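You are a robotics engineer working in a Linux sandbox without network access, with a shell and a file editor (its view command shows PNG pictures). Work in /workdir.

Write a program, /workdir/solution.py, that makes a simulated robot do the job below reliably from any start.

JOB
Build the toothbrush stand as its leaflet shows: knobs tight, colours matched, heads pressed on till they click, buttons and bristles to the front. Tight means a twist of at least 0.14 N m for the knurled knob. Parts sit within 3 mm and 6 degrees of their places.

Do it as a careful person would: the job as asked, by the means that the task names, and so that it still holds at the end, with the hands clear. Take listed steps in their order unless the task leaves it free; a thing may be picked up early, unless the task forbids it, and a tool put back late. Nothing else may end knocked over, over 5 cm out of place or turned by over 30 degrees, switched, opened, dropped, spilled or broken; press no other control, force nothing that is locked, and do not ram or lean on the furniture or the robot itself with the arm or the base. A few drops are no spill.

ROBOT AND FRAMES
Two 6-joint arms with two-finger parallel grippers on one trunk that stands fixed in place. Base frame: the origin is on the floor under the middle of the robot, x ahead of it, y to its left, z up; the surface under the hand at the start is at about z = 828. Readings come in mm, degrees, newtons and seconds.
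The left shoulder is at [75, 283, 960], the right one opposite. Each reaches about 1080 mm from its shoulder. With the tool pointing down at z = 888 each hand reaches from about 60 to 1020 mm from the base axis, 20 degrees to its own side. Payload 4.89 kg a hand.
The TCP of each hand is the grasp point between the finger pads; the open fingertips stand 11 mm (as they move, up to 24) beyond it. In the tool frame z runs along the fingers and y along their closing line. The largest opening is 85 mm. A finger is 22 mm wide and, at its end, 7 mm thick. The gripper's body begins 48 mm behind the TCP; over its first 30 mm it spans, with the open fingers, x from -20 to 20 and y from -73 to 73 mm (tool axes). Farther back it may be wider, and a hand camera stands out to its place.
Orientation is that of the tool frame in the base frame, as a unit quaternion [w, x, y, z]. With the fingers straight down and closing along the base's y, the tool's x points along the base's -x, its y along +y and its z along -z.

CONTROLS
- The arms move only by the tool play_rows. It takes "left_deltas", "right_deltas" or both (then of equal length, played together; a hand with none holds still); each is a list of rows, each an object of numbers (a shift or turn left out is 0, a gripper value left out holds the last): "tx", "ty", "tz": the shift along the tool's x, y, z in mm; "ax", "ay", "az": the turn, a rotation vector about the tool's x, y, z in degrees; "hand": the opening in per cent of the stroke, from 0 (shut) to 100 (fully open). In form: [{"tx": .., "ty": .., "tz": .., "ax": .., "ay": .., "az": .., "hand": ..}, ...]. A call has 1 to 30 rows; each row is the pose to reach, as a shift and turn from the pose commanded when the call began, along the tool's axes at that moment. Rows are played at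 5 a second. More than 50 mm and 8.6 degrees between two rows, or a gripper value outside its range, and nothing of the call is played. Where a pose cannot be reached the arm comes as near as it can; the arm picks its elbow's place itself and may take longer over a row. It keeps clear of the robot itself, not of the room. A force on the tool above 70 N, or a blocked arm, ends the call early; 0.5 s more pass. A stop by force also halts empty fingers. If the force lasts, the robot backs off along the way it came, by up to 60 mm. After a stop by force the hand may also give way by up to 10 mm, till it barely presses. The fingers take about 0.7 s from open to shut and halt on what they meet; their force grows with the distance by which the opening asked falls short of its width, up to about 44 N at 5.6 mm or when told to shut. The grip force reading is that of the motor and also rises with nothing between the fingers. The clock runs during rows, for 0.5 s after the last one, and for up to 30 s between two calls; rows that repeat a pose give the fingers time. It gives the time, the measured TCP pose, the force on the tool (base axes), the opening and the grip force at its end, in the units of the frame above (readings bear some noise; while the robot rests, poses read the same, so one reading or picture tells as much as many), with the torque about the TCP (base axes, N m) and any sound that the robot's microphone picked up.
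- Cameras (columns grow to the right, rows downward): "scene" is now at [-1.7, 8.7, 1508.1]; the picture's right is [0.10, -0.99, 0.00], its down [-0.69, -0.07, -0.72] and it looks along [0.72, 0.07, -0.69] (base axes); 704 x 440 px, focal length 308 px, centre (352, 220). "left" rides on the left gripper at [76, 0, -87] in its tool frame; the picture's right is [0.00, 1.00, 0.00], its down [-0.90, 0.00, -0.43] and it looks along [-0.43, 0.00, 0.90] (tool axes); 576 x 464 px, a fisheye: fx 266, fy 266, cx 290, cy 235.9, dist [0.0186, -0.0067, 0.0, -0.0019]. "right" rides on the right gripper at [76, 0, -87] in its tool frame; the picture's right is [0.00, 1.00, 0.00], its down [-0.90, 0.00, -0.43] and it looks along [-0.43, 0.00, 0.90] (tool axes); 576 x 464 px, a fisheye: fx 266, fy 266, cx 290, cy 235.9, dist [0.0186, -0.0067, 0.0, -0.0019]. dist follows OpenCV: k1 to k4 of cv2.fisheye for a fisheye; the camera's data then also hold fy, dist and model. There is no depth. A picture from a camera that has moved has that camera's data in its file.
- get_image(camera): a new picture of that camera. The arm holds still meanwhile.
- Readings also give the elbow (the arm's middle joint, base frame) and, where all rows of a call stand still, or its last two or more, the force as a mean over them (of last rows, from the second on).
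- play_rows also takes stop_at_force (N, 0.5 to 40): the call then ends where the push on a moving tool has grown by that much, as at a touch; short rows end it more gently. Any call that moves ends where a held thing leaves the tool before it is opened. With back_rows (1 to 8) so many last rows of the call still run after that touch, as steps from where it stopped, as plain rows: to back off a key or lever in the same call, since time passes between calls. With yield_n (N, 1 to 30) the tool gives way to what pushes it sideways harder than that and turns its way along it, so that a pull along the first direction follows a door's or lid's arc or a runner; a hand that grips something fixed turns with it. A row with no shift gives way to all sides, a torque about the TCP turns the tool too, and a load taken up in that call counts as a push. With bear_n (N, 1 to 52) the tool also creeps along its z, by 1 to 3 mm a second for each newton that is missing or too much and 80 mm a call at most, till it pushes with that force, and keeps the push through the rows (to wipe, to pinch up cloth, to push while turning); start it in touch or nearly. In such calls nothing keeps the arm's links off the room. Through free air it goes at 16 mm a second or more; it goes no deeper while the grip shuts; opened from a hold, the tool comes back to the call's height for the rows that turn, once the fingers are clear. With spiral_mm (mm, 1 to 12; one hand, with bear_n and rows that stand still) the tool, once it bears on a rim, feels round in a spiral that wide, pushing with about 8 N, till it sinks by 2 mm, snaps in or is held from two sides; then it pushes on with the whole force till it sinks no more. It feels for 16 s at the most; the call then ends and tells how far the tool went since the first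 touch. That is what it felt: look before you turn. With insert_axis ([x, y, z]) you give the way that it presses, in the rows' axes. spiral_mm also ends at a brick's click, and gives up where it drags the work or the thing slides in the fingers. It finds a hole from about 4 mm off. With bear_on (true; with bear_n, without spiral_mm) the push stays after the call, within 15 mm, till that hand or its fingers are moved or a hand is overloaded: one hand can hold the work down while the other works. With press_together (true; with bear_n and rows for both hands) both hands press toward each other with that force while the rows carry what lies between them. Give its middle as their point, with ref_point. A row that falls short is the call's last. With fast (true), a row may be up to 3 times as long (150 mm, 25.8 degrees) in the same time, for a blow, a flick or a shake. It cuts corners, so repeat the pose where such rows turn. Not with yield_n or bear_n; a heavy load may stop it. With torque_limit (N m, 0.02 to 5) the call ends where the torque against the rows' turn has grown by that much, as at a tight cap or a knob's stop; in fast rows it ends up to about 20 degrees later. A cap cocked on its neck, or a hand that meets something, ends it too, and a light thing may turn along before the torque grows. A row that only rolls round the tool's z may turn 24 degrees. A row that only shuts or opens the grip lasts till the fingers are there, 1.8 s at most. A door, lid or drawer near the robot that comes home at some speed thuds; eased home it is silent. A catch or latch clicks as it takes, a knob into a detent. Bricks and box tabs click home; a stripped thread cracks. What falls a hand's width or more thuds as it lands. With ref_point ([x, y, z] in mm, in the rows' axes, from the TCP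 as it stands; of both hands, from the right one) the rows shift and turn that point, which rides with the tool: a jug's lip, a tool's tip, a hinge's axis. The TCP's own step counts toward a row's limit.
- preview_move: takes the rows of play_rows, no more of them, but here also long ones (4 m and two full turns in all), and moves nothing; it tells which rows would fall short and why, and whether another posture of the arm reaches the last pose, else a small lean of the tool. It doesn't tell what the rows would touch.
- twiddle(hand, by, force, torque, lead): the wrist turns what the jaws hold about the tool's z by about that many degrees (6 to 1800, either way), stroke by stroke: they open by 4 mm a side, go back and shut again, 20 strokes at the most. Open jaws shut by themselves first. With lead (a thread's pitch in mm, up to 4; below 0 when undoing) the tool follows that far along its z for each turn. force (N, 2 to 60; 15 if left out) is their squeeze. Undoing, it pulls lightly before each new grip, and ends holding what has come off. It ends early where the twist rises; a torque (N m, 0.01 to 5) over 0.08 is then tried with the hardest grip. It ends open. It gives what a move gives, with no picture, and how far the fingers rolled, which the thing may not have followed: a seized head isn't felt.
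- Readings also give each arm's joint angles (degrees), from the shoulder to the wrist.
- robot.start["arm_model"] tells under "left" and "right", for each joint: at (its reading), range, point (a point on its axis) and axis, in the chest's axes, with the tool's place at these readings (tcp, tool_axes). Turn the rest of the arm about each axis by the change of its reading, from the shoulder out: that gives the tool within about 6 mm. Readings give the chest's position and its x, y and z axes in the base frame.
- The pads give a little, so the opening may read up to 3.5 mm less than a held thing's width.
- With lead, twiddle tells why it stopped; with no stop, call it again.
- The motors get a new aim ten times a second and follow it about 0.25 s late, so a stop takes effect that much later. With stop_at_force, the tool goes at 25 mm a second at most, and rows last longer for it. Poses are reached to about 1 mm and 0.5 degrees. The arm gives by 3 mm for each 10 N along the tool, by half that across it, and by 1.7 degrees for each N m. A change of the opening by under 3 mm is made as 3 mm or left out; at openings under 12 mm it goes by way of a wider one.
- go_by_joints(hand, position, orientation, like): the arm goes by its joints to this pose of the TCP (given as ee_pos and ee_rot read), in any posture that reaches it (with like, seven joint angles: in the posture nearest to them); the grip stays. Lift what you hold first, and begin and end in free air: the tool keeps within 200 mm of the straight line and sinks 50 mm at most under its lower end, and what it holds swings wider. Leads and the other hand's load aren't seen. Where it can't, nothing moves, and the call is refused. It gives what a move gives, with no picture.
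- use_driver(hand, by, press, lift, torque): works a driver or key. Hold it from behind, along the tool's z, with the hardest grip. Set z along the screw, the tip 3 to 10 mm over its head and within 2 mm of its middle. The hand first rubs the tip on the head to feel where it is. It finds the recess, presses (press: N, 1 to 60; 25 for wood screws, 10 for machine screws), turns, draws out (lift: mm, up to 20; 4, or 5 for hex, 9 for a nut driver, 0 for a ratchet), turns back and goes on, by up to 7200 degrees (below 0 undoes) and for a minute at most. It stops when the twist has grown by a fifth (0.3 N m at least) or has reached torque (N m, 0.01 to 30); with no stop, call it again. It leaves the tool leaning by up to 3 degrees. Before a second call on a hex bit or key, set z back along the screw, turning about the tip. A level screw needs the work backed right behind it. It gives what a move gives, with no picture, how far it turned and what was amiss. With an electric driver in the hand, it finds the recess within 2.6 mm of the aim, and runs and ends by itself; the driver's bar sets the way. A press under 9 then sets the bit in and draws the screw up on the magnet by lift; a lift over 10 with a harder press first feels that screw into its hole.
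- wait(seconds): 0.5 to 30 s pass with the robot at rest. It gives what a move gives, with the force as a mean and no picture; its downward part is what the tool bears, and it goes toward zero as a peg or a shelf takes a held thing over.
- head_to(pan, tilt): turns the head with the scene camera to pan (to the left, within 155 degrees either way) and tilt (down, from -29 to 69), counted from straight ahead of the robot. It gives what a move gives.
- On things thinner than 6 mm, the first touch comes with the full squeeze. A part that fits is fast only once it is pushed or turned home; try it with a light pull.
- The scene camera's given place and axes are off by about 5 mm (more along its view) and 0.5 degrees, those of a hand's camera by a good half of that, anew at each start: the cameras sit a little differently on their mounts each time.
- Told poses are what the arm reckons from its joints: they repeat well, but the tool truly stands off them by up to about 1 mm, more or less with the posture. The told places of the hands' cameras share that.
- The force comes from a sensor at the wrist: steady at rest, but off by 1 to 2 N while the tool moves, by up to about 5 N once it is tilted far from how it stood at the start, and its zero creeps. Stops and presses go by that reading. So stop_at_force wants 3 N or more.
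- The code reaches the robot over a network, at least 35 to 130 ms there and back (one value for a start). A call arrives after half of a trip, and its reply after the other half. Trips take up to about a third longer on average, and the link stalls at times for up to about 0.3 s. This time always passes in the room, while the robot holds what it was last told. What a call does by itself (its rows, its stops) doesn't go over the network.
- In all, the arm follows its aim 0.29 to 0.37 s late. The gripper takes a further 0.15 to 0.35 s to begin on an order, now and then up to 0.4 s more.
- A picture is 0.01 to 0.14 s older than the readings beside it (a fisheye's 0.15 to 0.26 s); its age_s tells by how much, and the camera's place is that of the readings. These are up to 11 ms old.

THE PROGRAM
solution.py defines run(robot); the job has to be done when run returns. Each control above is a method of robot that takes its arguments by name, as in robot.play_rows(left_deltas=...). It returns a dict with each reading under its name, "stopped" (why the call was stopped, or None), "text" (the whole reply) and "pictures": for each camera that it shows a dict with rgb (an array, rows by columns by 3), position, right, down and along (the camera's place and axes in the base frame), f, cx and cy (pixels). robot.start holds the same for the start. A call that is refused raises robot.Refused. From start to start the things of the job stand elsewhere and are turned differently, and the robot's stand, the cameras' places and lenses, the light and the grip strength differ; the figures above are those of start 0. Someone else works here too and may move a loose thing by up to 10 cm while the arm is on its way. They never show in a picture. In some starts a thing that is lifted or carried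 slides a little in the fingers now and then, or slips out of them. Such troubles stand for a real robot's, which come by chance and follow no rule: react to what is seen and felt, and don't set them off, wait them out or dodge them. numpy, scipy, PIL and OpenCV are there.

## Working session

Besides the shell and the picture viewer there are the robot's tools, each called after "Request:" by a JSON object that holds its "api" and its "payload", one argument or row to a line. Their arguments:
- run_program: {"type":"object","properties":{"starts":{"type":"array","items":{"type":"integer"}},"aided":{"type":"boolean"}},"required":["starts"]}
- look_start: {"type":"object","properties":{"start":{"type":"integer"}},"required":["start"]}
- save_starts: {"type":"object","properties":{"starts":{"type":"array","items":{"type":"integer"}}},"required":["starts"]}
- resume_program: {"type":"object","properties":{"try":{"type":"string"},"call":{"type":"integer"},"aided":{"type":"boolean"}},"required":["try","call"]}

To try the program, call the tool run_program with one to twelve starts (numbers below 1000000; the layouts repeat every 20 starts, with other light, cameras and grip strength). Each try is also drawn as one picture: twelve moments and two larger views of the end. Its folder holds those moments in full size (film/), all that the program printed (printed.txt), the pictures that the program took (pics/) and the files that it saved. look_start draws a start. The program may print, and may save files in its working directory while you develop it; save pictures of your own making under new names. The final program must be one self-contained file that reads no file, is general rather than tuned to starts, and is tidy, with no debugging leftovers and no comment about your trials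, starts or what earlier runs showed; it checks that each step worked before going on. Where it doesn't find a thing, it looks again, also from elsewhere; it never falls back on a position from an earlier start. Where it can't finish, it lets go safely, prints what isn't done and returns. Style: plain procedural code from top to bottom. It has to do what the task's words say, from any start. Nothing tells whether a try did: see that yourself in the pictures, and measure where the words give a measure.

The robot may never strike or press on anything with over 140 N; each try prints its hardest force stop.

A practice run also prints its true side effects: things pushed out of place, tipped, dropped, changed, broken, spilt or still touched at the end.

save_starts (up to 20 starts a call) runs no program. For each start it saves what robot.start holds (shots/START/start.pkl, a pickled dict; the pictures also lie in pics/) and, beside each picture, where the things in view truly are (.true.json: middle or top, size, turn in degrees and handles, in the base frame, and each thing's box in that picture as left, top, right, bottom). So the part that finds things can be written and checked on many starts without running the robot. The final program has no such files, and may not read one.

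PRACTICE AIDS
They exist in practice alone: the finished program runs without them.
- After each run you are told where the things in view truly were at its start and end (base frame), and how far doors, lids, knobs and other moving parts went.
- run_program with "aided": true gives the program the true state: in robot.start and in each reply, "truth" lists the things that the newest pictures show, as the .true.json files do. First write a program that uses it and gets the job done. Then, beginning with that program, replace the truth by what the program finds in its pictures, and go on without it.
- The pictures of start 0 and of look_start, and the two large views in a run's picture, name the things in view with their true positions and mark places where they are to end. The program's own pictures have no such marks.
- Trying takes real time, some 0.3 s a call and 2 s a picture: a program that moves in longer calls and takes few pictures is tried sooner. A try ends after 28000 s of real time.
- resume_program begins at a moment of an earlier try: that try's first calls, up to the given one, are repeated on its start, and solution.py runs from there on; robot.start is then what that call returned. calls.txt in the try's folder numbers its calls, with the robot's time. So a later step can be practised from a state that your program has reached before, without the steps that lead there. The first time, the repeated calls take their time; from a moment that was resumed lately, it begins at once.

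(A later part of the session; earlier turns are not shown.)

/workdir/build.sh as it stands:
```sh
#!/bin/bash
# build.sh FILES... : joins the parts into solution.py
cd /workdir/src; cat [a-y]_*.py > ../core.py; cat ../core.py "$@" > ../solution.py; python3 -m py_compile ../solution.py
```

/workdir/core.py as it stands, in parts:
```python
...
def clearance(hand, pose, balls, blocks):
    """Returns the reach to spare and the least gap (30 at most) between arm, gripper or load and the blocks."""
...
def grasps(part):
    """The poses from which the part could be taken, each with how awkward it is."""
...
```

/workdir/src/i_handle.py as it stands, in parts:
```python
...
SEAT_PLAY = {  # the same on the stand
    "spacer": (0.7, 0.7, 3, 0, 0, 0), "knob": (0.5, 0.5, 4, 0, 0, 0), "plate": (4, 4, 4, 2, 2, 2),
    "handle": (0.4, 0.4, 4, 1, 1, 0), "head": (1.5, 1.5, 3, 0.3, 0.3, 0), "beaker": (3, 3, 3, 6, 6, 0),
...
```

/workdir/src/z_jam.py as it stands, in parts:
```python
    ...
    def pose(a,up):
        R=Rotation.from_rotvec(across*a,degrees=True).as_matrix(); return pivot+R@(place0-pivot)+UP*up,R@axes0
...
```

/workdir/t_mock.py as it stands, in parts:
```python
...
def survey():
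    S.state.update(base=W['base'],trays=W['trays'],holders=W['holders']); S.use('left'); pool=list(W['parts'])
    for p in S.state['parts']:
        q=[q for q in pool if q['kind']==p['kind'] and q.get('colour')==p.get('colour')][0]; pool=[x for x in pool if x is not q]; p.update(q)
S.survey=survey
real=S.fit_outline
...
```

Request:
{"api": "run_program", "payload": {
  "starts": [61,63,68,70,75,76,79,62],
  "aided": true
}}

```text
start 61: the program crashed; ended at 137 s after 81 calls; force stops 0; side effects: none; picture: runs/021_start61/film.png
truly, at the start (base frame, mm): toothbrush stand base middle [698.0, 24.0, 876.0], turned -98.0 degrees; spacer tube middle [699.0, 336.0, 859.0], turned -21.0 degrees; spacer tube middle [712.0, 416.0, 859.0], turned -11.0 degrees; bamboo rack plate middle [789.0, 356.0, 850.0], turned -87.0 degrees; rinsing beaker middle [684.0, 265.0, 874.0], turned 55.0 degrees; blue brush handle middle [755.0, -346.0, 907.0], turned -91.0 degrees; pink brush handle middle [756.0, -222.0, 907.0], turned -91.0 degrees; green brush handle middle [754.0, -408.0, 907.0], turned -91.0 degrees; orange brush handle middle [756.0, -284.0, 907.0], turned -91.0 degrees; knurled knob middle [674.0, 394.0, 841.0], turned 22.0 degrees; knurled knob middle [722.0, 382.0, 841.0], turned -87.0 degrees; blue brush head middle [659.0, -282.0, 866.0], turned -91.0 degrees; pink brush head middle [657.0, -406.0, 866.0], turned -91.0 degrees; green brush head middle [659.0, -220.0, 866.0], turned -91.0 degrees; orange brush head middle [658.0, -344.0, 866.0], turned -91.0 degrees; toothbrush tray middle [705.0, -314.0, 841.0], turned -91.0 degrees
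truly, at the end (base frame, mm): toothbrush stand base middle [699.0, 24.0, 876.0], turned -98.0 degrees; spacer tube middle [689.0, -45.0, 877.0], turned -35.0 degrees; spacer tube middle [719.0, 164.0, 877.0], turned 3.0 degrees; bamboo rack plate middle [789.0, 356.0, 850.0], turned -87.0 degrees; rinsing beaker middle [684.0, 265.0, 874.0], turned 55.0 degrees; blue brush handle middle [755.0, -346.0, 907.0], turned -91.0 degrees; pink brush handle middle [756.0, -222.0, 907.0], turned -91.0 degrees; green brush handle middle [754.0, -408.0, 907.0], turned -91.0 degrees; orange brush handle middle [756.0, -284.0, 907.0], turned -91.0 degrees; knurled knob middle [674.0, 394.0, 841.0], turned 22.0 degrees; blue brush head middle [659.0, -282.0, 866.0], turned -91.0 degrees; pink brush head middle [657.0, -406.0, 866.0], turned -91.0 degrees; green brush head middle [659.0, -220.0, 866.0], turned -91.0 degrees; orange brush head middle [658.0, -344.0, 866.0], turned -91.0 degrees; rechargeable battery middle [900.0, -165.0, 853.0], turned -80.0 degrees; rechargeable battery middle [880.0, -200.0, 853.0], turned -80.0 degrees
Traceback (most recent call last):
  File "solution.py", line 1924, in run
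    try: _run(robot); say('END')
         ~~~~^^^^^^^
  File "solution.py", line 1854, in run
    stage()
    ~~~~~^^
  File "solution.py", line 1828, in build
    for along, part in zip(places, sorted(parts_of(kind), key=awkwardness)):
                                   ~~~~~~^^^^^^^^^^^^^^^^^^^^^^^^^^^^^^^^^
  File "solution.py", line 1819, in awkwardness
    room = max(clearance("left", pose, balls, blocks)[1] for pose, _ in grasps(part) if pose[4] == 0)
ValueError: max() iterable argument is empty

start 63: the program crashed; ended at 133 s after 76 calls; force stops 0; side effects: none; picture: runs/021_start63/film.png
truly, at the start (base frame, mm): toothbrush stand base middle [663.0, 84.0, 876.0], turned -100.0 degrees; spacer tube middle [581.0, 507.0, 859.0], turned -170.0 degrees; spacer tube middle [527.0, 470.0, 859.0], turned 162.0 degrees; bamboo rack plate middle [682.0, 411.0, 850.0], turned -86.0 degrees; rinsing beaker middle [610.0, 336.0, 874.0], turned 62.0 degrees; blue brush handle middle [668.0, -275.0, 907.0], turned -94.0 degrees; pink brush handle middle [677.0, -152.0, 907.0], turned -94.0 degrees; green brush handle middle [664.0, -337.0, 907.0], turned -94.0 degrees; orange brush handle middle [672.0, -213.0, 907.0], turned -94.0 degrees; knurled knob middle [560.0, 432.0, 841.0], turned -86.0 degrees; knurled knob middle [615.0, 436.0, 841.0], turned -86.0 degrees; blue brush head middle [576.0, -207.0, 866.0], turned -94.0 degrees; pink brush head middle [567.0, -330.0, 866.0], turned -94.0 degrees; green brush head middle [580.0, -145.0, 866.0], turned -94.0 degrees; orange brush head middle [571.0, -268.0, 866.0], turned -94.0 degrees; toothbrush tray middle [620.0, -241.0, 841.0], turned -94.0 degrees
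truly, at the end (base frame, mm): toothbrush stand base middle [663.0, 84.0, 876.0], turned -100.0 degrees; spacer tube middle [687.0, 223.0, 877.0], turned -172.0 degrees; spacer tube middle [651.0, 15.0, 877.0], turned 162.0 degrees; bamboo rack plate middle [682.0, 411.0, 850.0], turned -86.0 degrees; rinsing beaker middle [610.0, 336.0, 874.0], turned 62.0 degrees; blue brush handle middle [668.0, -275.0, 907.0], turned -94.0 degrees; pink brush handle middle [677.0, -152.0, 907.0], turned -94.0 degrees; green brush handle middle [664.0, -337.0, 907.0], turned -94.0 degrees; orange brush handle middle [672.0, -213.0, 907.0], turned -94.0 degrees; knurled knob middle [560.0, 432.0, 841.0], turned -86.0 degrees; knurled knob middle [615.0, 436.0, 841.0], turned -86.0 degrees; blue brush head middle [576.0, -207.0, 866.0], turned -94.0 degrees; pink brush head middle [567.0, -330.0, 866.0], turned -94.0 degrees; green brush head middle [580.0, -145.0, 866.0], turned -94.0 degrees; orange brush head middle [571.0, -268.0, 866.0], turned -94.0 degrees; silver ring middle [780.0, 10.0, 832.0], turned -90.0 degrees
Traceback (most recent call last):
  File "solution.py", line 1924, in run
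    try: _run(robot); say('END')
         ~~~~^^^^^^^
  File "solution.py", line 1854, in run
    stage()
    ~~~~~^^
  File "solution.py", line 1828, in build
    for along, part in zip(places, sorted(parts_of(kind), key=awkwardness)):
                                   ~~~~~~^^^^^^^^^^^^^^^^^^^^^^^^^^^^^^^^^
  File "solution.py", line 1819, in awkwardness
    room = max(clearance("left", pose, balls, blocks)[1] for pose, _ in grasps(part) if pose[4] == 0)
ValueError: max() iterable argument is empty

start 68: the program crashed; ended at 149 s after 86 calls; force stops 0; side effects: none; picture: runs/021_start68/film.png
truly, at the start (base frame, mm): toothbrush stand base middle [658.0, -12.0, 876.0], turned -87.0 degrees; spacer tube middle [593.0, 428.0, 859.0], turned 13.0 degrees; spacer tube middle [586.0, 298.0, 859.0], turned 62.0 degrees; bamboo rack plate middle [730.0, 320.0, 850.0], turned -85.0 degrees; rinsing beaker middle [633.0, 233.0, 874.0], turned -14.0 degrees; blue brush handle middle [702.0, -382.0, 907.0], turned -96.0 degrees; pink brush handle middle [716.0, -259.0, 907.0], turned -96.0 degrees; green brush handle middle [696.0, -444.0, 907.0], turned -96.0 degrees; orange brush handle middle [709.0, -321.0, 907.0], turned -96.0 degrees; knurled knob middle [608.0, 340.0, 841.0], turned -85.0 degrees; knurled knob middle [663.0, 345.0, 841.0], turned -85.0 degrees; blue brush head middle [612.0, -310.0, 866.0], turned -96.0 degrees; pink brush head middle [599.0, -433.0, 866.0], turned -96.0 degrees; green brush head middle [619.0, -248.0, 866.0], turned -96.0 degrees; orange brush head middle [606.0, -372.0, 866.0], turned -96.0 degrees; toothbrush tray middle [656.0, -346.0, 841.0], turned -96.0 degrees
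truly, at the end (base frame, mm): toothbrush stand base middle [658.0, -12.0, 876.0], turned -87.0 degrees; spacer tube middle [652.0, 130.0, 877.0], turned 59.0 degrees; spacer tube middle [662.0, -81.0, 877.0], turned 61.0 degrees; bamboo rack plate middle [730.0, 320.0, 850.0], turned -85.0 degrees; rinsing beaker middle [667.0, 276.0, 874.0], turned -14.0 degrees; blue brush handle middle [702.0, -382.0, 907.0], turned -96.0 degrees; pink brush handle middle [716.0, -259.0, 907.0], turned -96.0 degrees; green brush handle middle [696.0, -444.0, 907.0], turned -96.0 degrees; orange brush handle middle [709.0, -321.0, 907.0], turned -96.0 degrees; knurled knob middle [608.0, 340.0, 841.0], turned -85.0 degrees; knurled knob middle [663.0, 345.0, 841.0], turned -85.0 degrees; blue brush head middle [612.0, -310.0, 866.0], turned -96.0 degrees; pink brush head middle [599.0, -433.0, 866.0], turned -96.0 degrees; green brush head middle [619.0, -248.0, 866.0], turned -96.0 degrees; orange brush head middle [606.0, -372.0, 866.0], turned -96.0 degrees; silver ring middle [830.0, -90.0, 832.0], turned -90.0 degrees
Mishap: the spacer is not seen to be home
Traceback (most recent call last):
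  File "solution.py", line 1924, in run
    try: _run(robot); say('END')
         ~~~~^^^^^^^
  File "solution.py", line 1854, in run
    stage()
    ~~~~~^^
  File "solution.py", line 1828, in build
    for along, part in zip(places, sorted(parts_of(kind), key=awkwardness)):
                                   ~~~~~~^^^^^^^^^^^^^^^^^^^^^^^^^^^^^^^^^
  File "solution.py", line 1819, in awkwardness
    room = max(clearance("left", pose, balls, blocks)[1] for pose, _ in grasps(part) if pose[4] == 0)
ValueError: max() iterable argument is empty

start 70: the program crashed; ended at 133 s after 78 calls; force stops 0; side effects: none; picture: runs/021_start70/film.png
truly, at the start (base frame, mm): toothbrush stand base middle [697.0, 88.0, 876.0], turned -90.0 degrees; spacer tube middle [624.0, 465.0, 859.0], turned -120.0 degrees; spacer tube middle [716.0, 520.0, 859.0], turned 86.0 degrees; bamboo rack plate middle [775.0, 403.0, 850.0], turned -90.0 degrees; rinsing beaker middle [679.0, 312.0, 874.0], turned 40.0 degrees; blue brush handle middle [762.0, -291.0, 907.0], turned -95.0 degrees; pink brush handle middle [773.0, -167.0, 907.0], turned -95.0 degrees; green brush handle middle [757.0, -353.0, 907.0], turned -95.0 degrees; orange brush handle middle [768.0, -229.0, 907.0], turned -95.0 degrees; knurled knob middle [655.0, 432.0, 841.0], turned -90.0 degrees; knurled knob middle [710.0, 433.0, 841.0], turned -90.0 degrees; blue brush head middle [671.0, -221.0, 866.0], turned -95.0 degrees; pink brush head middle [661.0, -345.0, 866.0], turned -95.0 degrees; green brush head middle [676.0, -159.0, 866.0], turned -95.0 degrees; orange brush head middle [666.0, -283.0, 866.0], turned -95.0 degrees; stand parts tray middle [710.0, 403.0, 837.0], turned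 -90.0 degrees
truly, at the end (base frame, mm): toothbrush stand base middle [697.0, 88.0, 876.0], turned -90.0 degrees; spacer tube middle [699.0, 231.0, 877.0], turned -121.0 degrees; spacer tube middle [697.0, 18.0, 877.0], turned 28.0 degrees; bamboo rack plate middle [775.0, 403.0, 850.0], turned -90.0 degrees; rinsing beaker middle [679.0, 312.0, 874.0], turned 40.0 degrees; blue brush handle middle [762.0, -291.0, 907.0], turned -95.0 degrees; pink brush handle middle [773.0, -167.0, 907.0], turned -95.0 degrees; green brush handle middle [757.0, -353.0, 907.0], turned -95.0 degrees; orange brush handle middle [768.0, -229.0, 907.0], turned -95.0 degrees; knurled knob middle [655.0, 432.0, 841.0], turned -90.0 degrees; knurled knob middle [710.0, 433.0, 841.0], turned -90.0 degrees; blue brush head middle [671.0, -221.0, 866.0], turned -95.0 degrees; pink brush head middle [661.0, -345.0, 866.0], turned -95.0 degrees; green brush head middle [676.0, -159.0, 866.0], turned -95.0 degrees; orange brush head middle [666.0, -283.0, 866.0], turned -95.0 degrees; silver ring middle [880.0, 10.0, 832.0], turned -90.0 degrees
Traceback (most recent call last):
  File "solution.py", line 1924, in run
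    try: _run(robot); say('END')
         ~~~~^^^^^^^
  File "solution.py", line 1854, in run
    stage()
    ~~~~~^^
  File "solution.py", line 1828, in build
    for along, part in zip(places, sorted(parts_of(kind), key=awkwardness)):
                                   ~~~~~~^^^^^^^^^^^^^^^^^^^^^^^^^^^^^^^^^
  File "solution.py", line 1819, in awkwardness
    room = max(clearance("left", pose, balls, blocks)[1] for pose, _ in grasps(part) if pose[4] == 0)
ValueError: max() iterable argument is empty

start 75: the program crashed; ended at 133 s after 77 calls; force stops 0; side effects: none; picture: runs/021_start75/film.png
truly, at the start (base frame, mm): toothbrush stand base middle [679.0, 28.0, 876.0], turned -87.0 degrees; spacer tube middle [569.0, 345.0, 859.0], turned 95.0 degrees; spacer tube middle [586.0, 460.0, 859.0], turned 166.0 degrees; bamboo rack plate middle [717.0, 345.0, 850.0], turned -94.0 degrees; rinsing beaker middle [646.0, 278.0, 874.0], turned -94.0 degrees; blue brush handle middle [714.0, -321.0, 907.0], turned -90.0 degrees; pink brush handle middle [714.0, -197.0, 907.0], turned -90.0 degrees; green brush handle middle [714.0, -383.0, 907.0], turned -90.0 degrees; orange brush handle middle [714.0, -259.0, 907.0], turned -90.0 degrees; knurled knob middle [599.0, 383.0, 841.0], turned -94.0 degrees; knurled knob middle [654.0, 379.0, 841.0], turned -94.0 degrees; blue brush head middle [617.0, -259.0, 866.0], turned -90.0 degrees; pink brush head middle [617.0, -383.0, 866.0], turned -90.0 degrees; green brush head middle [617.0, -197.0, 866.0], turned -90.0 degrees; orange brush head middle [617.0, -321.0, 866.0], turned -90.0 degrees; stand parts tray middle [652.0, 349.0, 837.0], turned -94.0 degrees
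truly, at the end (base frame, mm): toothbrush stand base middle [679.0, 28.0, 876.0], turned -87.0 degrees; spacer tube middle [683.0, -42.0, 877.0], turned 92.0 degrees; spacer tube middle [671.0, 169.0, 877.0], turned 168.0 degrees; bamboo rack plate middle [717.0, 345.0, 850.0], turned -94.0 degrees; rinsing beaker middle [646.0, 278.0, 874.0], turned -94.0 degrees; blue brush handle middle [714.0, -321.0, 907.0], turned -90.0 degrees; pink brush handle middle [714.0, -197.0, 907.0], turned -90.0 degrees; green brush handle middle [714.0, -383.0, 907.0], turned -90.0 degrees; orange brush handle middle [714.0, -259.0, 907.0], turned -90.0 degrees; knurled knob middle [599.0, 383.0, 841.0], turned -94.0 degrees; knurled knob middle [654.0, 379.0, 841.0], turned -94.0 degrees; blue brush head middle [617.0, -259.0, 866.0], turned -90.0 degrees; pink brush head middle [617.0, -383.0, 866.0], turned -90.0 degrees; green brush head middle [617.0, -197.0, 866.0], turned -90.0 degrees; orange brush head middle [617.0, -321.0, 866.0], turned -90.0 degrees; silver ring middle [830.0, -40.0, 832.0], turned -90.0 degrees
Traceback (most recent call last):
  File "solution.py", line 1924, in run
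    try: _run(robot); say('END')
         ~~~~^^^^^^^
  File "solution.py", line 1854, in run
    stage()
    ~~~~~^^
  File "solution.py", line 1828, in build
    for along, part in zip(places, sorted(parts_of(kind), key=awkwardness)):
                                   ~~~~~~^^^^^^^^^^^^^^^^^^^^^^^^^^^^^^^^^
  File "solution.py", line 1819, in awkwardness
    room = max(clearance("left", pose, balls, blocks)[1] for pose, _ in grasps(part) if pose[4] == 0)
ValueError: max() iterable argument is empty

start 76: the program crashed; ended at 130 s after 75 calls; force stops 0; side effects: none; picture: runs/021_start76/film.png
truly, at the start (base frame, mm): toothbrush stand base middle [741.0, 22.0, 876.0], turned -87.0 degrees; spacer tube middle [691.0, 348.0, 859.0], turned -90.0 degrees; spacer tube middle [658.0, 464.0, 859.0], turned 14.0 degrees; bamboo rack plate middle [744.0, 352.0, 850.0], turned -92.0 degrees; rinsing beaker middle [647.0, 291.0, 874.0], turned -92.0 degrees; blue brush handle middle [714.0, -321.0, 907.0], turned -90.0 degrees; pink brush handle middle [714.0, -197.0, 907.0], turned -90.0 degrees; green brush handle middle [714.0, -383.0, 907.0], turned -90.0 degrees; orange brush handle middle [714.0, -259.0, 907.0], turned -90.0 degrees; knurled knob middle [625.0, 386.0, 841.0], turned -92.0 degrees; knurled knob middle [680.0, 384.0, 841.0], turned -92.0 degrees; blue brush head middle [617.0, -259.0, 866.0], turned -90.0 degrees; pink brush head middle [617.0, -383.0, 866.0], turned -90.0 degrees; green brush head middle [617.0, -197.0, 866.0], turned -90.0 degrees; orange brush head middle [617.0, -321.0, 866.0], turned -90.0 degrees; stand parts tray middle [679.0, 354.0, 837.0], turned -92.0 degrees
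truly, at the end (base frame, mm): toothbrush stand base middle [741.0, 22.0, 876.0], turned -87.0 degrees; spacer tube middle [745.0, -48.0, 877.0], turned -89.0 degrees; spacer tube middle [734.0, 164.0, 877.0], turned 13.0 degrees; bamboo rack plate middle [744.0, 352.0, 850.0], turned -92.0 degrees; rinsing beaker middle [647.0, 291.0, 874.0], turned -92.0 degrees; blue brush handle middle [714.0, -321.0, 907.0], turned -90.0 degrees; pink brush handle middle [714.0, -197.0, 907.0], turned -90.0 degrees; green brush handle middle [714.0, -383.0, 907.0], turned -90.0 degrees; orange brush handle middle [714.0, -259.0, 907.0], turned -90.0 degrees; knurled knob middle [625.0, 386.0, 841.0], turned -92.0 degrees; knurled knob middle [680.0, 384.0, 841.0], turned -92.0 degrees; blue brush head middle [617.0, -259.0, 866.0], turned -90.0 degrees; pink brush head middle [617.0, -383.0, 866.0], turned -90.0 degrees; green brush head middle [617.0, -197.0, 866.0], turned -90.0 degrees; orange brush head middle [617.0, -321.0, 866.0], turned -90.0 degrees; silver ring middle [830.0, -40.0, 832.0], turned -90.0 degrees
Traceback (most recent call last):
  File "solution.py", line 1924, in run
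    try: _run(robot); say('END')
         ~~~~^^^^^^^
  File "solution.py", line 1854, in run
    stage()
    ~~~~~^^
  File "solution.py", line 1828, in build
    for along, part in zip(places, sorted(parts_of(kind), key=awkwardness)):
                                   ~~~~~~^^^^^^^^^^^^^^^^^^^^^^^^^^^^^^^^^
  File "solution.py", line 1819, in awkwardness
    room = max(clearance("left", pose, balls, blocks)[1] for pose, _ in grasps(part) if pose[4] == 0)
ValueError: max() iterable argument is empty

start 79: the program crashed; ended at 132 s after 75 calls; force stops 0; side effects: none; picture: runs/021_start79/film.png
truly, at the start (base frame, mm): toothbrush stand base middle [756.0, 86.0, 876.0], turned -89.0 degrees; spacer tube middle [653.0, 287.0, 859.0], turned -26.0 degrees; spacer tube middle [646.0, 400.0, 859.0], turned 180.0 degrees; bamboo rack plate middle [784.0, 415.0, 850.0], turned -86.0 degrees; rinsing beaker middle [714.0, 376.0, 874.0], turned 91.0 degrees; blue brush handle middle [761.0, -280.0, 907.0], turned -93.0 degrees; pink brush handle middle [768.0, -156.0, 907.0], turned -93.0 degrees; green brush handle middle [758.0, -342.0, 907.0], turned -93.0 degrees; orange brush handle middle [764.0, -218.0, 907.0], turned -93.0 degrees; knurled knob middle [662.0, 436.0, 841.0], turned -86.0 degrees; knurled knob middle [717.0, 440.0, 841.0], turned -86.0 degrees; blue brush head middle [668.0, -213.0, 866.0], turned -93.0 degrees; pink brush head middle [661.0, -337.0, 866.0], turned -93.0 degrees; green brush head middle [671.0, -151.0, 866.0], turned -93.0 degrees; orange brush head middle [664.0, -275.0, 866.0], turned -93.0 degrees; stand parts tray middle [719.0, 410.0, 837.0], turned -86.0 degrees
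truly, at the end (base frame, mm): toothbrush stand base middle [756.0, 86.0, 876.0], turned -89.0 degrees; spacer tube middle [753.0, 227.0, 877.0], turned -26.0 degrees; spacer tube middle [758.0, 15.0, 877.0], turned 180.0 degrees; bamboo rack plate middle [784.0, 415.0, 850.0], turned -86.0 degrees; rinsing beaker middle [714.0, 376.0, 874.0], turned 91.0 degrees; blue brush handle middle [761.0, -280.0, 907.0], turned -93.0 degrees; pink brush handle middle [768.0, -156.0, 907.0], turned -93.0 degrees; green brush handle middle [758.0, -342.0, 907.0], turned -93.0 degrees; orange brush handle middle [764.0, -218.0, 907.0], turned -93.0 degrees; knurled knob middle [662.0, 436.0, 841.0], turned -86.0 degrees; knurled knob middle [717.0, 440.0, 841.0], turned -86.0 degrees; blue brush head middle [668.0, -213.0, 866.0], turned -93.0 degrees; pink brush head middle [661.0, -337.0, 866.0], turned -93.0 degrees; green brush head middle [671.0, -151.0, 866.0], turned -93.0 degrees; orange brush head middle [664.0, -275.0, 866.0], turned -93.0 degrees; silver ring middle [880.0, 10.0, 832.0], turned -90.0 degrees
Traceback (most recent call last):
  File "solution.py", line 1924, in run
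    try: _run(robot); say('END')
         ~~~~^^^^^^^
  File "solution.py", line 1854, in run
    stage()
    ~~~~~^^
  File "solution.py", line 1828, in build
    for along, part in zip(places, sorted(parts_of(kind), key=awkwardness)):
                                   ~~~~~~^^^^^^^^^^^^^^^^^^^^^^^^^^^^^^^^^
  File "solution.py", line 1819, in awkwardness
    room = max(clearance("left", pose, balls, blocks)[1] for pose, _ in grasps(part) if pose[4] == 0)
ValueError: max() iterable argument is empty

start 62: the program crashed; ended at 140 s after 74 calls; force stops 0; side effects: none; picture: runs/021_start62/film.png
truly, at the start (base frame, mm): toothbrush stand base middle [778.0, 24.0, 876.0], turned -88.0 degrees; spacer tube middle [696.0, 456.0, 859.0], turned -92.0 degrees; spacer tube middle [777.0, 463.0, 859.0], turned -164.0 degrees; bamboo rack plate middle [835.0, 358.0, 850.0], turned -88.0 degrees; rinsing beaker middle [713.0, 313.0, 874.0], turned -47.0 degrees; blue brush handle middle [810.0, -336.0, 907.0], turned -92.0 degrees; pink brush handle middle [813.0, -212.0, 907.0], turned -92.0 degrees; green brush handle middle [808.0, -398.0, 907.0], turned -92.0 degrees; orange brush handle middle [812.0, -274.0, 907.0], turned -92.0 degrees; knurled knob middle [714.0, 383.0, 841.0], turned -88.0 degrees; blue brush head middle [715.0, -271.0, 866.0], turned -92.0 degrees; pink brush head middle [711.0, -395.0, 866.0], turned -92.0 degrees; green brush head middle [717.0, -209.0, 866.0], turned -92.0 degrees; orange brush head middle [713.0, -333.0, 866.0], turned -92.0 degrees; toothbrush tray middle [761.0, -304.0, 841.0], turned -92.0 degrees; stand parts tray middle [771.0, 355.0, 837.0], turned -88.0 degrees
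truly, at the end (base frame, mm): toothbrush stand base middle [778.0, 24.0, 876.0], turned -88.0 degrees; spacer tube middle [774.0, 165.0, 877.0], turned -47.0 degrees; spacer tube middle [779.0, -46.0, 877.0], turned 166.0 degrees; bamboo rack plate middle [835.0, 358.0, 850.0], turned -88.0 degrees; rinsing beaker middle [713.0, 313.0, 874.0], turned -47.0 degrees; blue brush handle middle [810.0, -336.0, 907.0], turned -92.0 degrees; pink brush handle middle [813.0, -212.0, 907.0], turned -92.0 degrees; green brush handle middle [808.0, -398.0, 907.0], turned -92.0 degrees; orange brush handle middle [812.0, -274.0, 907.0], turned -92.0 degrees; knurled knob middle [714.0, 383.0, 841.0], turned -88.0 degrees; knurled knob middle [769.0, 385.0, 841.0], turned -88.0 degrees; blue brush head middle [715.0, -271.0, 866.0], turned -92.0 degrees; pink brush head middle [711.0, -395.0, 866.0], turned -92.0 degrees; green brush head middle [717.0, -209.0, 866.0], turned -92.0 degrees; orange brush head middle [713.0, -333.0, 866.0], turned -92.0 degrees; silver ring middle [930.0, -40.0, 832.0], turned -90.0 degrees
truly, parts that move: battery tester test button slides from 0 (shut) to 3 (open) mm: -0 at the start, -0 to -0 on the way, -0 at the end
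Traceback (most recent call last):
  File "solution.py", line 1924, in run
    try: _run(robot); say('END')
         ~~~~^^^^^^^
  File "solution.py", line 1854, in run
    stage()
    ~~~~~^^
  File "solution.py", line 1828, in build
    for along, part in zip(places, sorted(parts_of(kind), key=awkwardness)):
                                   ~~~~~~^^^^^^^^^^^^^^^^^^^^^^^^^^^^^^^^^
  File "solution.py", line 1819, in awkwardness
    room = max(clearance("left", pose, balls, blocks)[1] for pose, _ in grasps(part) if pose[4] == 0)
ValueError: max() iterable argument is empty
```

```bash
cd /workdir && python3 - <<'E'
def sub(f,a,b):
    s=open(f).read(); assert s.count(a)==1,(f,a,s.count(a)); open(f,'w').write(s.replace(a,b))
sub('src/j_main.py','''    room = max(clearance("left", pose, balls, blocks)[1] for pose, _ in grasps(part) if pose[4] == 0)
''','''    room = max((clearance("left", pose, balls, blocks)[1] for pose, _ in grasps(part) if abs(pose[4]) < 5), default=0)
''')
for f in ('t_mock.py','t_rand.py'):
    s=open(f).read(); s=s.replace("p.update(q)\n","p.update(q); p['axes']=R.from_rotvec(np.random.normal(0,.002,3)).as_matrix()@p['axes']; p['at']=p['at']+np.random.normal(0,.3,3)\n"); open(f,'w').write(s)
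E
./build.sh dev.txt; for s in 61 63 68 70 75 76 79 62; do echo "== $s"; grep -v "  roll\|poise\|find .*handle\|find .*head" runs/021_start$s/out.txt | sed -n '11,$p' | grep -v "stand True\|find beaker\|took True" | cut -c1-150; done
```

```text
== 61
  82.8 INSTALL spacer -106.0 cpu 9
  82.8  plan ('left', [713.0, 416.0, 879.0, 0.0, 0.0], 0, [719.0, 164.0, 850.0], 0)
  86.8  find spacer True [713.2, 415.5, 832.0] err [1.2, -0.5, 0.5] yaw -79.0 lean 0.0/0 0.96(46) 0.48(23) v24
  97.6  grip [-0.2, -0.0, 45.7] err [-1.0, -1.1, 1.7] yaw -93.6 lean 0.3/0 0.82(31) v25
 103.1  down 4 N left 4.1 [718.4, 163.8, 897.3, -0.2, -0.0] F=[-0.7, 0.2, 1.4] op=15.2
 106.7  inspect spacer True True [0.0, -0.2, 0.0] err [-0.1, -0.2, 1.0] yaw -101.4 lean 0.0/0 z -0.9 0.50(24) v26
 106.7 INSTALL spacer 106.0 cpu 9
 106.7  plan ('left', [699.0, 336.0, 879.0, 45.0, 0.0], 30, [688.0, -46.0, 850.0], 0)
 109.8  find spacer True [699.2, 335.4, 832.0] err [0.2, -0.6, 0.5] yaw -69.0 lean 0.0/0 0.94(45) 0.52(25) 0.48(23) v27
 121.2  grip [0.4, -0.0, 46.0] err [-0.6, -0.6, 1.1] yaw -69.8 lean 0.2/0 0.97(38) v28
 124.7  down 4 N left 76.6 [688.6, -46.4, 970.1, 29.8, -0.4] F=[0.1, 0.5, -0.3] op=15.9
 125.8  grip [0.4, -0.3, 46.4] err [-0.1, -1.4, 0.4] yaw -69.2 lean 0.3/0 0.97(39) v29
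 133.5  down 4 N left 3.2 [688.1, -45.7, 897.1, 29.8, -0.2] F=[0.6, 0.8, 1.0] op=15.9
 136.9  inspect spacer True True [0.0, 0.5, 0.0] err [-0.6, -0.6, 1.0] yaw -63.4 lean 0.0/0 z -0.2 0.56(27) v30
== 63
  82.7 INSTALL spacer -106.0 cpu 9
  82.7  plan ('left', [581.0, 506.0, 879.0, -0.0, 0.0], 0, [687.0, 223.0, 850.0], 0)
  86.6  find spacer True [581.4, 506.5, 831.8] err [0.4, -0.5, 0.3] yaw 80.0 lean 0.0/0 0.98(47) v24
  97.6  grip [0.2, 0.1, 46.6] err [0.1, 0.4, -0.0] yaw 80.6 lean 0.1/0 0.74(28) v25
 104.2  down 4 N left 3.0 [687.6, 223.4, 896.9, -0.1, 0.0] F=[0.1, -0.3, 0.9] op=15.5
 107.6  inspect spacer True True [-0.2, 0.1, 0.0] err [-0.3, 0.5, 0.8] yaw 72.5 lean 0.0/0 z 0.6 0.83(40) v26
 107.6 INSTALL spacer 106.0 cpu 9
 107.6  plan ('left', [527.0, 469.0, 879.0, -0.0, 0.0], 0, [652.0, 14.0, 850.0], 0)
 111.0  find spacer True [526.8, 469.4, 831.8] err [-0.2, -0.6, 0.3] yaw 108.0 lean 0.0/0 1.00(48) 0.62(8) v27
 122.7  grip [0.0, -0.5, 46.2] err [0.4, -0.1, 0.1] yaw 107.3 lean 0.0/0 0.85(34) v28
 129.3  down 4 N left 2.8 [651.4, 14.3, 896.2, -0.1, 0.0] F=[0.0, 0.3, 1.2] op=15.8
 132.8  inspect spacer True True [-0.3, 0.3, 0.0] err [0.3, -0.6, 0.8] yaw 99.0 lean 0.0/0 z -1.2 0.73(35) v29
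== 68
  83.5 INSTALL spacer -106.0 cpu 9
  83.5  plan ('left', [593.0, 429.0, 879.0, -75.0, 0.0], -30, [652.0, 131.0, 851.0], 0)
  88.4  find spacer True [592.7, 429.4, 832.2] err [-0.3, 1.4, 0.7] yaw -103.0 lean 0.0/0 0.85(41) 0.38(18) v24
  99.8  grip [0.2, 0.4, 46.2] err [-0.5, 1.5, 1.6] yaw -103.8 lean 0.3/0 0.89(33) v25
 106.4  down 4 N left 3.7 [651.5, 131.4, 897.6, -30.0, -0.8] F=[-0.2, 0.0, 1.2] op=14.7
 109.8  inspect spacer False False [-0.2, 0.3, 0.7] err [-0.1, 1.6, 1.9] yaw -103.8 lean 0.4/0 z -5.1 0.42(20) v26
 109.8 PRINT Mishap: the spacer is not seen to be home
 109.8 RECOVER [651.6, 131.3, 947.8, -30.0, -0.8] F=[0.0, -0.3, -0.5] op=33.7
 123.6  inspect spacer True True [-0.2, -0.2, 0.0] err [0.4, 1.0, 1.2] yaw -146.3 lean 0.0/0 z -0.1 0.76(109) v29
 123.6 INSTALL spacer 106.0 cpu 10
 123.6  plan ('left', [586.0, 299.0, 879.0, -15.0, 0.0], -15, [663.0, -81.0, 851.0], 0)
 126.3  find spacer True [585.4, 298.6, 832.2] err [-0.6, 0.6, 0.7] yaw -152.0 lean 0.0/0 0.79(38) 0.58(28) v30
 126.3  took False [586.4, 299.5, 928.8, -15.3, -0.1] F=[0.4, -0.3, 0.4] op=34.3
 126.3  plan ('left', [585.0, 299.0, 879.0, -0.0, 0.0], 0, [663.0, -81.0, 851.0], 0)
 128.0  find spacer True [585.9, 298.8, 832.2] err [-0.1, 0.8, 0.7] yaw -152.0 lean 0.0/0 0.90(43) 0.55(24) v31
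 139.4  grip [-0.6, 0.6, 46.1] err [0.2, 1.3, 0.7] yaw -151.0 lean 0.1/0 0.88(38) v32
 145.0  down 4 N left 2.9 [662.6, -80.9, 896.8, 0.0, 0.5] F=[-0.1, -0.8, 0.4] op=16.1
 148.6  inspect spacer True True [-0.3, -0.7, 0.0] err [0.0, -0.0, 1.2] yaw -148.3 lean 0.0/0 z -4.8 0.33(16) v33
== 70
  80.0 INSTALL spacer -106.0 cpu 9
  80.0  plan ('left', [624.0, 464.0, 879.0, -0.0, 0.0], 0, [698.0, 229.0, 851.0], 0)
  84.0  find spacer True [623.9, 464.1, 832.5] err [-0.1, -0.9, 1.0] yaw 30.0 lean 0.0/0 0.94(45) 0.74(20) v24
  94.3  grip [-0.4, -0.5, 47.3] err [0.3, -1.5, 1.3] yaw 31.0 lean 0.1/0 0.90(36) v25
  99.6  down 4 N left 3.0 [698.8, 229.7, 898.3, 0.0, 0.3] F=[-0.2, 0.2, 0.7] op=15.6
 102.3  inspect spacer True True [0.1, 0.9, 0.0] err [-0.8, -1.3, 1.5] yaw 30.8 lean 0.0/0 z -0.1 0.44(21) v26
 102.3 INSTALL spacer 106.0 cpu 9
 102.3  plan ('left', [716.0, 516.0, 879.0, 90.0, -30.0], 30, [697.0, 17.0, 851.0], 0)
 107.3  find spacer True [716.3, 518.5, 832.5] err [0.3, -1.5, 1.0] yaw -176.0 lean 0.0/0 0.67(32) 0.31(15) v27
 119.5  grip [21.4, 0.9, 40.9] err [-0.6, 0.1, 1.2] yaw -177.9 lean 0.2/0 0.62(26) v28
 124.3  down 4 N left 64.9 [695.0, 16.4, 959.0, 30.1, -30.4] F=[0.5, -0.9, 0.8] op=14.8
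 129.0  down 9 N left 3.2 [694.5, 16.0, 897.3, 30.2, -30.5] F=[-0.9, 0.9, 8.0] op=14.8
 132.6  inspect spacer True True [0.0, -0.2, 0.0] err [-0.1, -1.0, 1.5] yaw -118.1 lean 0.0/0 z -0.5 0.83(40) v29
== 75
  82.5 INSTALL spacer -106.0 cpu 9
  82.5  plan ('left', [586.0, 459.0, 879.0, 0.0, 0.0], 0, [671.0, 170.0, 851.0], 0)
  86.4  find spacer True [585.8, 460.2, 832.4] err [-0.2, 0.2, 0.9] yaw 104.0 lean 0.0/0 0.96(46) v24
  97.3  grip [0.5, 0.6, 45.8] err [0.3, 0.9, 1.4] yaw 103.0 lean 0.0/0 0.86(36) v25
 102.9  down 4 N left 3.0 [671.5, 169.4, 896.8, 0.0, -0.3] F=[0.1, 0.0, 1.2] op=15.5
 106.3  inspect spacer True True [-0.3, -0.4, 0.0] err [-0.0, 0.4, 1.4] yaw 105.3 lean 0.0/0 z 0.0 0.71(34) v26
 106.3 INSTALL spacer 106.0 cpu 10
 106.3  plan ('left', [570.0, 346.0, 879.0, 0.0, 0.0], 0, [684.0, -42.0, 851.0], 0)
 109.2  find spacer True [569.5, 345.8, 832.4] err [0.5, 0.8, 0.9] yaw 175.0 lean 0.0/0 1.00(48) v27
 120.2  grip [-0.2, 0.9, 46.0] err [0.3, 1.2, 1.4] yaw 178.0 lean 0.1/0 0.76(31) v28
 125.5  down 4 N left 34.5 [683.2, -42.4, 928.5, 0.5, -0.1] F=[-0.5, 1.3, 0.7] op=14.9
 128.9  down 9 N left 3.3 [683.1, -42.4, 897.3, 0.5, -0.1] F=[-2.8, 4.5, 5.8] op=14.9
 132.8  inspect spacer True True [-0.1, -0.0, 0.0] err [0.4, 0.4, 1.4] yaw -178.6 lean 0.0/0 z 0.0 0.67(32) v29
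== 76
  82.5 INSTALL spacer -106.0 cpu 8
  82.5  plan ('left', [657.0, 464.0, 879.0, 0.0, 0.0], 0, [733.0, 164.0, 850.0], 0)
  86.4  find spacer True [657.3, 464.1, 831.7] err [-0.7, 0.1, 0.2] yaw -104.0 lean 0.0/0 0.90(43) 0.28(11) v24
  96.9  grip [0.4, 0.4, 46.8] err [-0.2, -0.0, 0.3] yaw -103.0 lean 0.2/0 0.73(30) v25
 102.4  down 4 N left 2.9 [733.9, 164.1, 896.8, -0.0, 0.1] F=[-0.7, 0.2, 0.3] op=15.6
 106.0  inspect spacer True True [-0.2, -0.3, 0.0] err [-1.3, -0.2, 0.7] yaw -99.8 lean 0.0/0 z -0.7 0.75(36) v26
 106.0 INSTALL spacer 106.0 cpu 9
 106.0  plan ('left', [690.0, 348.0, 879.0, 15.0, 0.0], 15, [745.0, -48.0, 850.0], 0)
 109.0  find spacer True [690.4, 348.0, 831.7] err [-0.6, -0.0, 0.2] yaw 0.0 lean 0.0/0 0.94(45) 0.44(21) v27
 120.4  grip [1.0, 0.2, 46.3] err [-1.0, 0.2, 0.3] yaw -0.9 lean 0.4/1 0.90(37) v28
 127.0  down 4 N left 3.1 [745.0, -48.3, 896.5, 15.1, -0.6] F=[-0.5, 0.2, 0.7] op=15.6
 130.4  inspect spacer True True [-0.4, -0.4, 0.0] err [-0.6, -0.4, 0.7] yaw 2.1 lean 0.0/0 z -0.4 0.71(34) v29
== 79
  83.7 INSTALL spacer -106.0 cpu 9
  83.7  plan ('left', [653.0, 287.0, 879.0, 0.0, 0.0], 0, [753.0, 227.0, 851.0], 0)
  88.1  find spacer True [654.0, 286.9, 832.2] err [1.0, -0.1, 0.7] yaw -64.0 lean 0.0/0 0.96(46) v24
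  97.8  grip [-0.3, 0.3, 46.1] err [1.1, 0.1, 0.9] yaw -64.6 lean 0.3/1 0.83(34) v25
 104.5  down 4 N left 3.1 [754.0, 227.3, 896.9, 0.3, 0.2] F=[0.1, -0.1, 0.5] op=16.0
 108.2  inspect spacer True True [0.1, -0.1, 0.0] err [0.5, 0.3, 1.2] yaw -62.6 lean 0.0/0 z -0.3 0.60(29) v26
 108.2 INSTALL spacer 106.0 cpu 9
 108.2  plan ('left', [646.0, 400.0, 879.0, 0.0, 0.0], 0, [759.0, 15.0, 851.0], 0)
 111.2  find spacer True [646.6, 399.6, 832.2] err [0.6, -0.4, 0.7] yaw 90.0 lean 0.0/0 0.94(45) 0.37(16) v27
 122.4  grip [-0.1, -0.4, 46.5] err [0.6, -0.0, 0.5] yaw 90.4 lean 0.2/0 0.89(33) v28
 128.1  down 4 N left 2.9 [758.4, 15.3, 897.1, 0.2, -0.1] F=[0.5, -0.2, 0.4] op=14.8
 131.7  inspect spacer True True [-0.3, -0.2, 0.0] err [0.2, 0.1, 1.2] yaw 91.5 lean 0.0/0 z -0.1 0.75(36) v29
== 62
  85.0 INSTALL spacer -106.0 cpu 9
  85.0  plan ('left', [696.0, 457.0, 878.0, -75.0, 0.0], -30, [774.0, 166.0, 849.0], 0)
  90.5  find spacer True [695.9, 457.2, 830.8] err [-0.1, 1.2, -0.7] yaw 2.0 lean 0.0/0 0.85(41) 0.65(31) v24
 102.9  grip [-0.4, 0.0, 45.7] err [-0.9, 0.1, 0.4] yaw 1.8 lean 0.2/0 0.90(36) v25
 108.5  down 4 N left 4.4 [773.3, 166.1, 896.3, -30.1, 0.1] F=[-0.2, 0.2, 1.0] op=16.0
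 112.1  inspect spacer True True [-0.0, -0.2, 0.0] err [-0.6, 1.0, -0.2] yaw -41.5 lean 0.0/0 z -0.7 0.58(28) v26
 112.1 INSTALL spacer 106.0 cpu 10
 112.1  plan ('left', [776.0, 462.0, 877.0, 60.0, -20.0], 30, [779.0, -46.0, 849.0], 0)
 117.6  find spacer True [777.0, 463.9, 830.8] err [-0.0, 0.9, -0.7] yaw 74.0 lean 0.0/0 0.92(44) 0.33(16) v27
 130.2  grip [14.1, 0.7, 44.6] err [0.8, 0.9, -1.1] yaw 74.3 lean 0.4/0 0.71(30) v28
 136.0  down 4 N left 2.9 [778.2, -46.7, 895.9, 30.1, -20.5] F=[-0.5, 0.1, 1.1] op=14.8
 139.9  inspect spacer True True [0.3, -0.8, 0.0] err [0.9, 0.4, -0.2] yaw 105.6 lean 0.0/0 z -0.9 0.81(39) v29
```

```bash
cd /workdir && sed -i 's/    "spacer": (0.7, 0.7, 3, 0, 0, 0), "knob": (0.5, 0.5, 4/    "spacer": (0.7, 0.7, 1.2, 0, 0, 0), "knob": (0.5, 0.5, 4/' src/i_handle.py && ./build.sh dev.txt && (timeout 280 python3 t_mock.py 13 0.1 2>&1 | sort | uniq -c | tail -8 & timeout 280 python3 t_mock.py 8 0.2 2>&1 | sort | uniq -c | tail -8; wait); rm -f out.txt; OMP_NUM_THREADS=1 python3 t_rand.py 0 20 2>&1 | grep -v '\[\]$' | cut -c1-200
```

```text
      1 Mishap: the green handle is not where it was
      1 The stand is built.
      1 Mishap: the green head is not seen to be home
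      1 Mishap: the left hand was stopped: held thing left
      1 Mishap: the orange handle is not seen to be home
      1 Mishap: the orange head is not seen to be home
      1 Mishap: the right hand was stopped: held thing left
      1 Mishap: the spacer is not seen to be home
      1 Mishap: the spacer is not where it was
      1 The stand is built.
13 room 185 [] minx -130 ['rest spacer']
18 room 185 [] minx -72 ['rest head']
```

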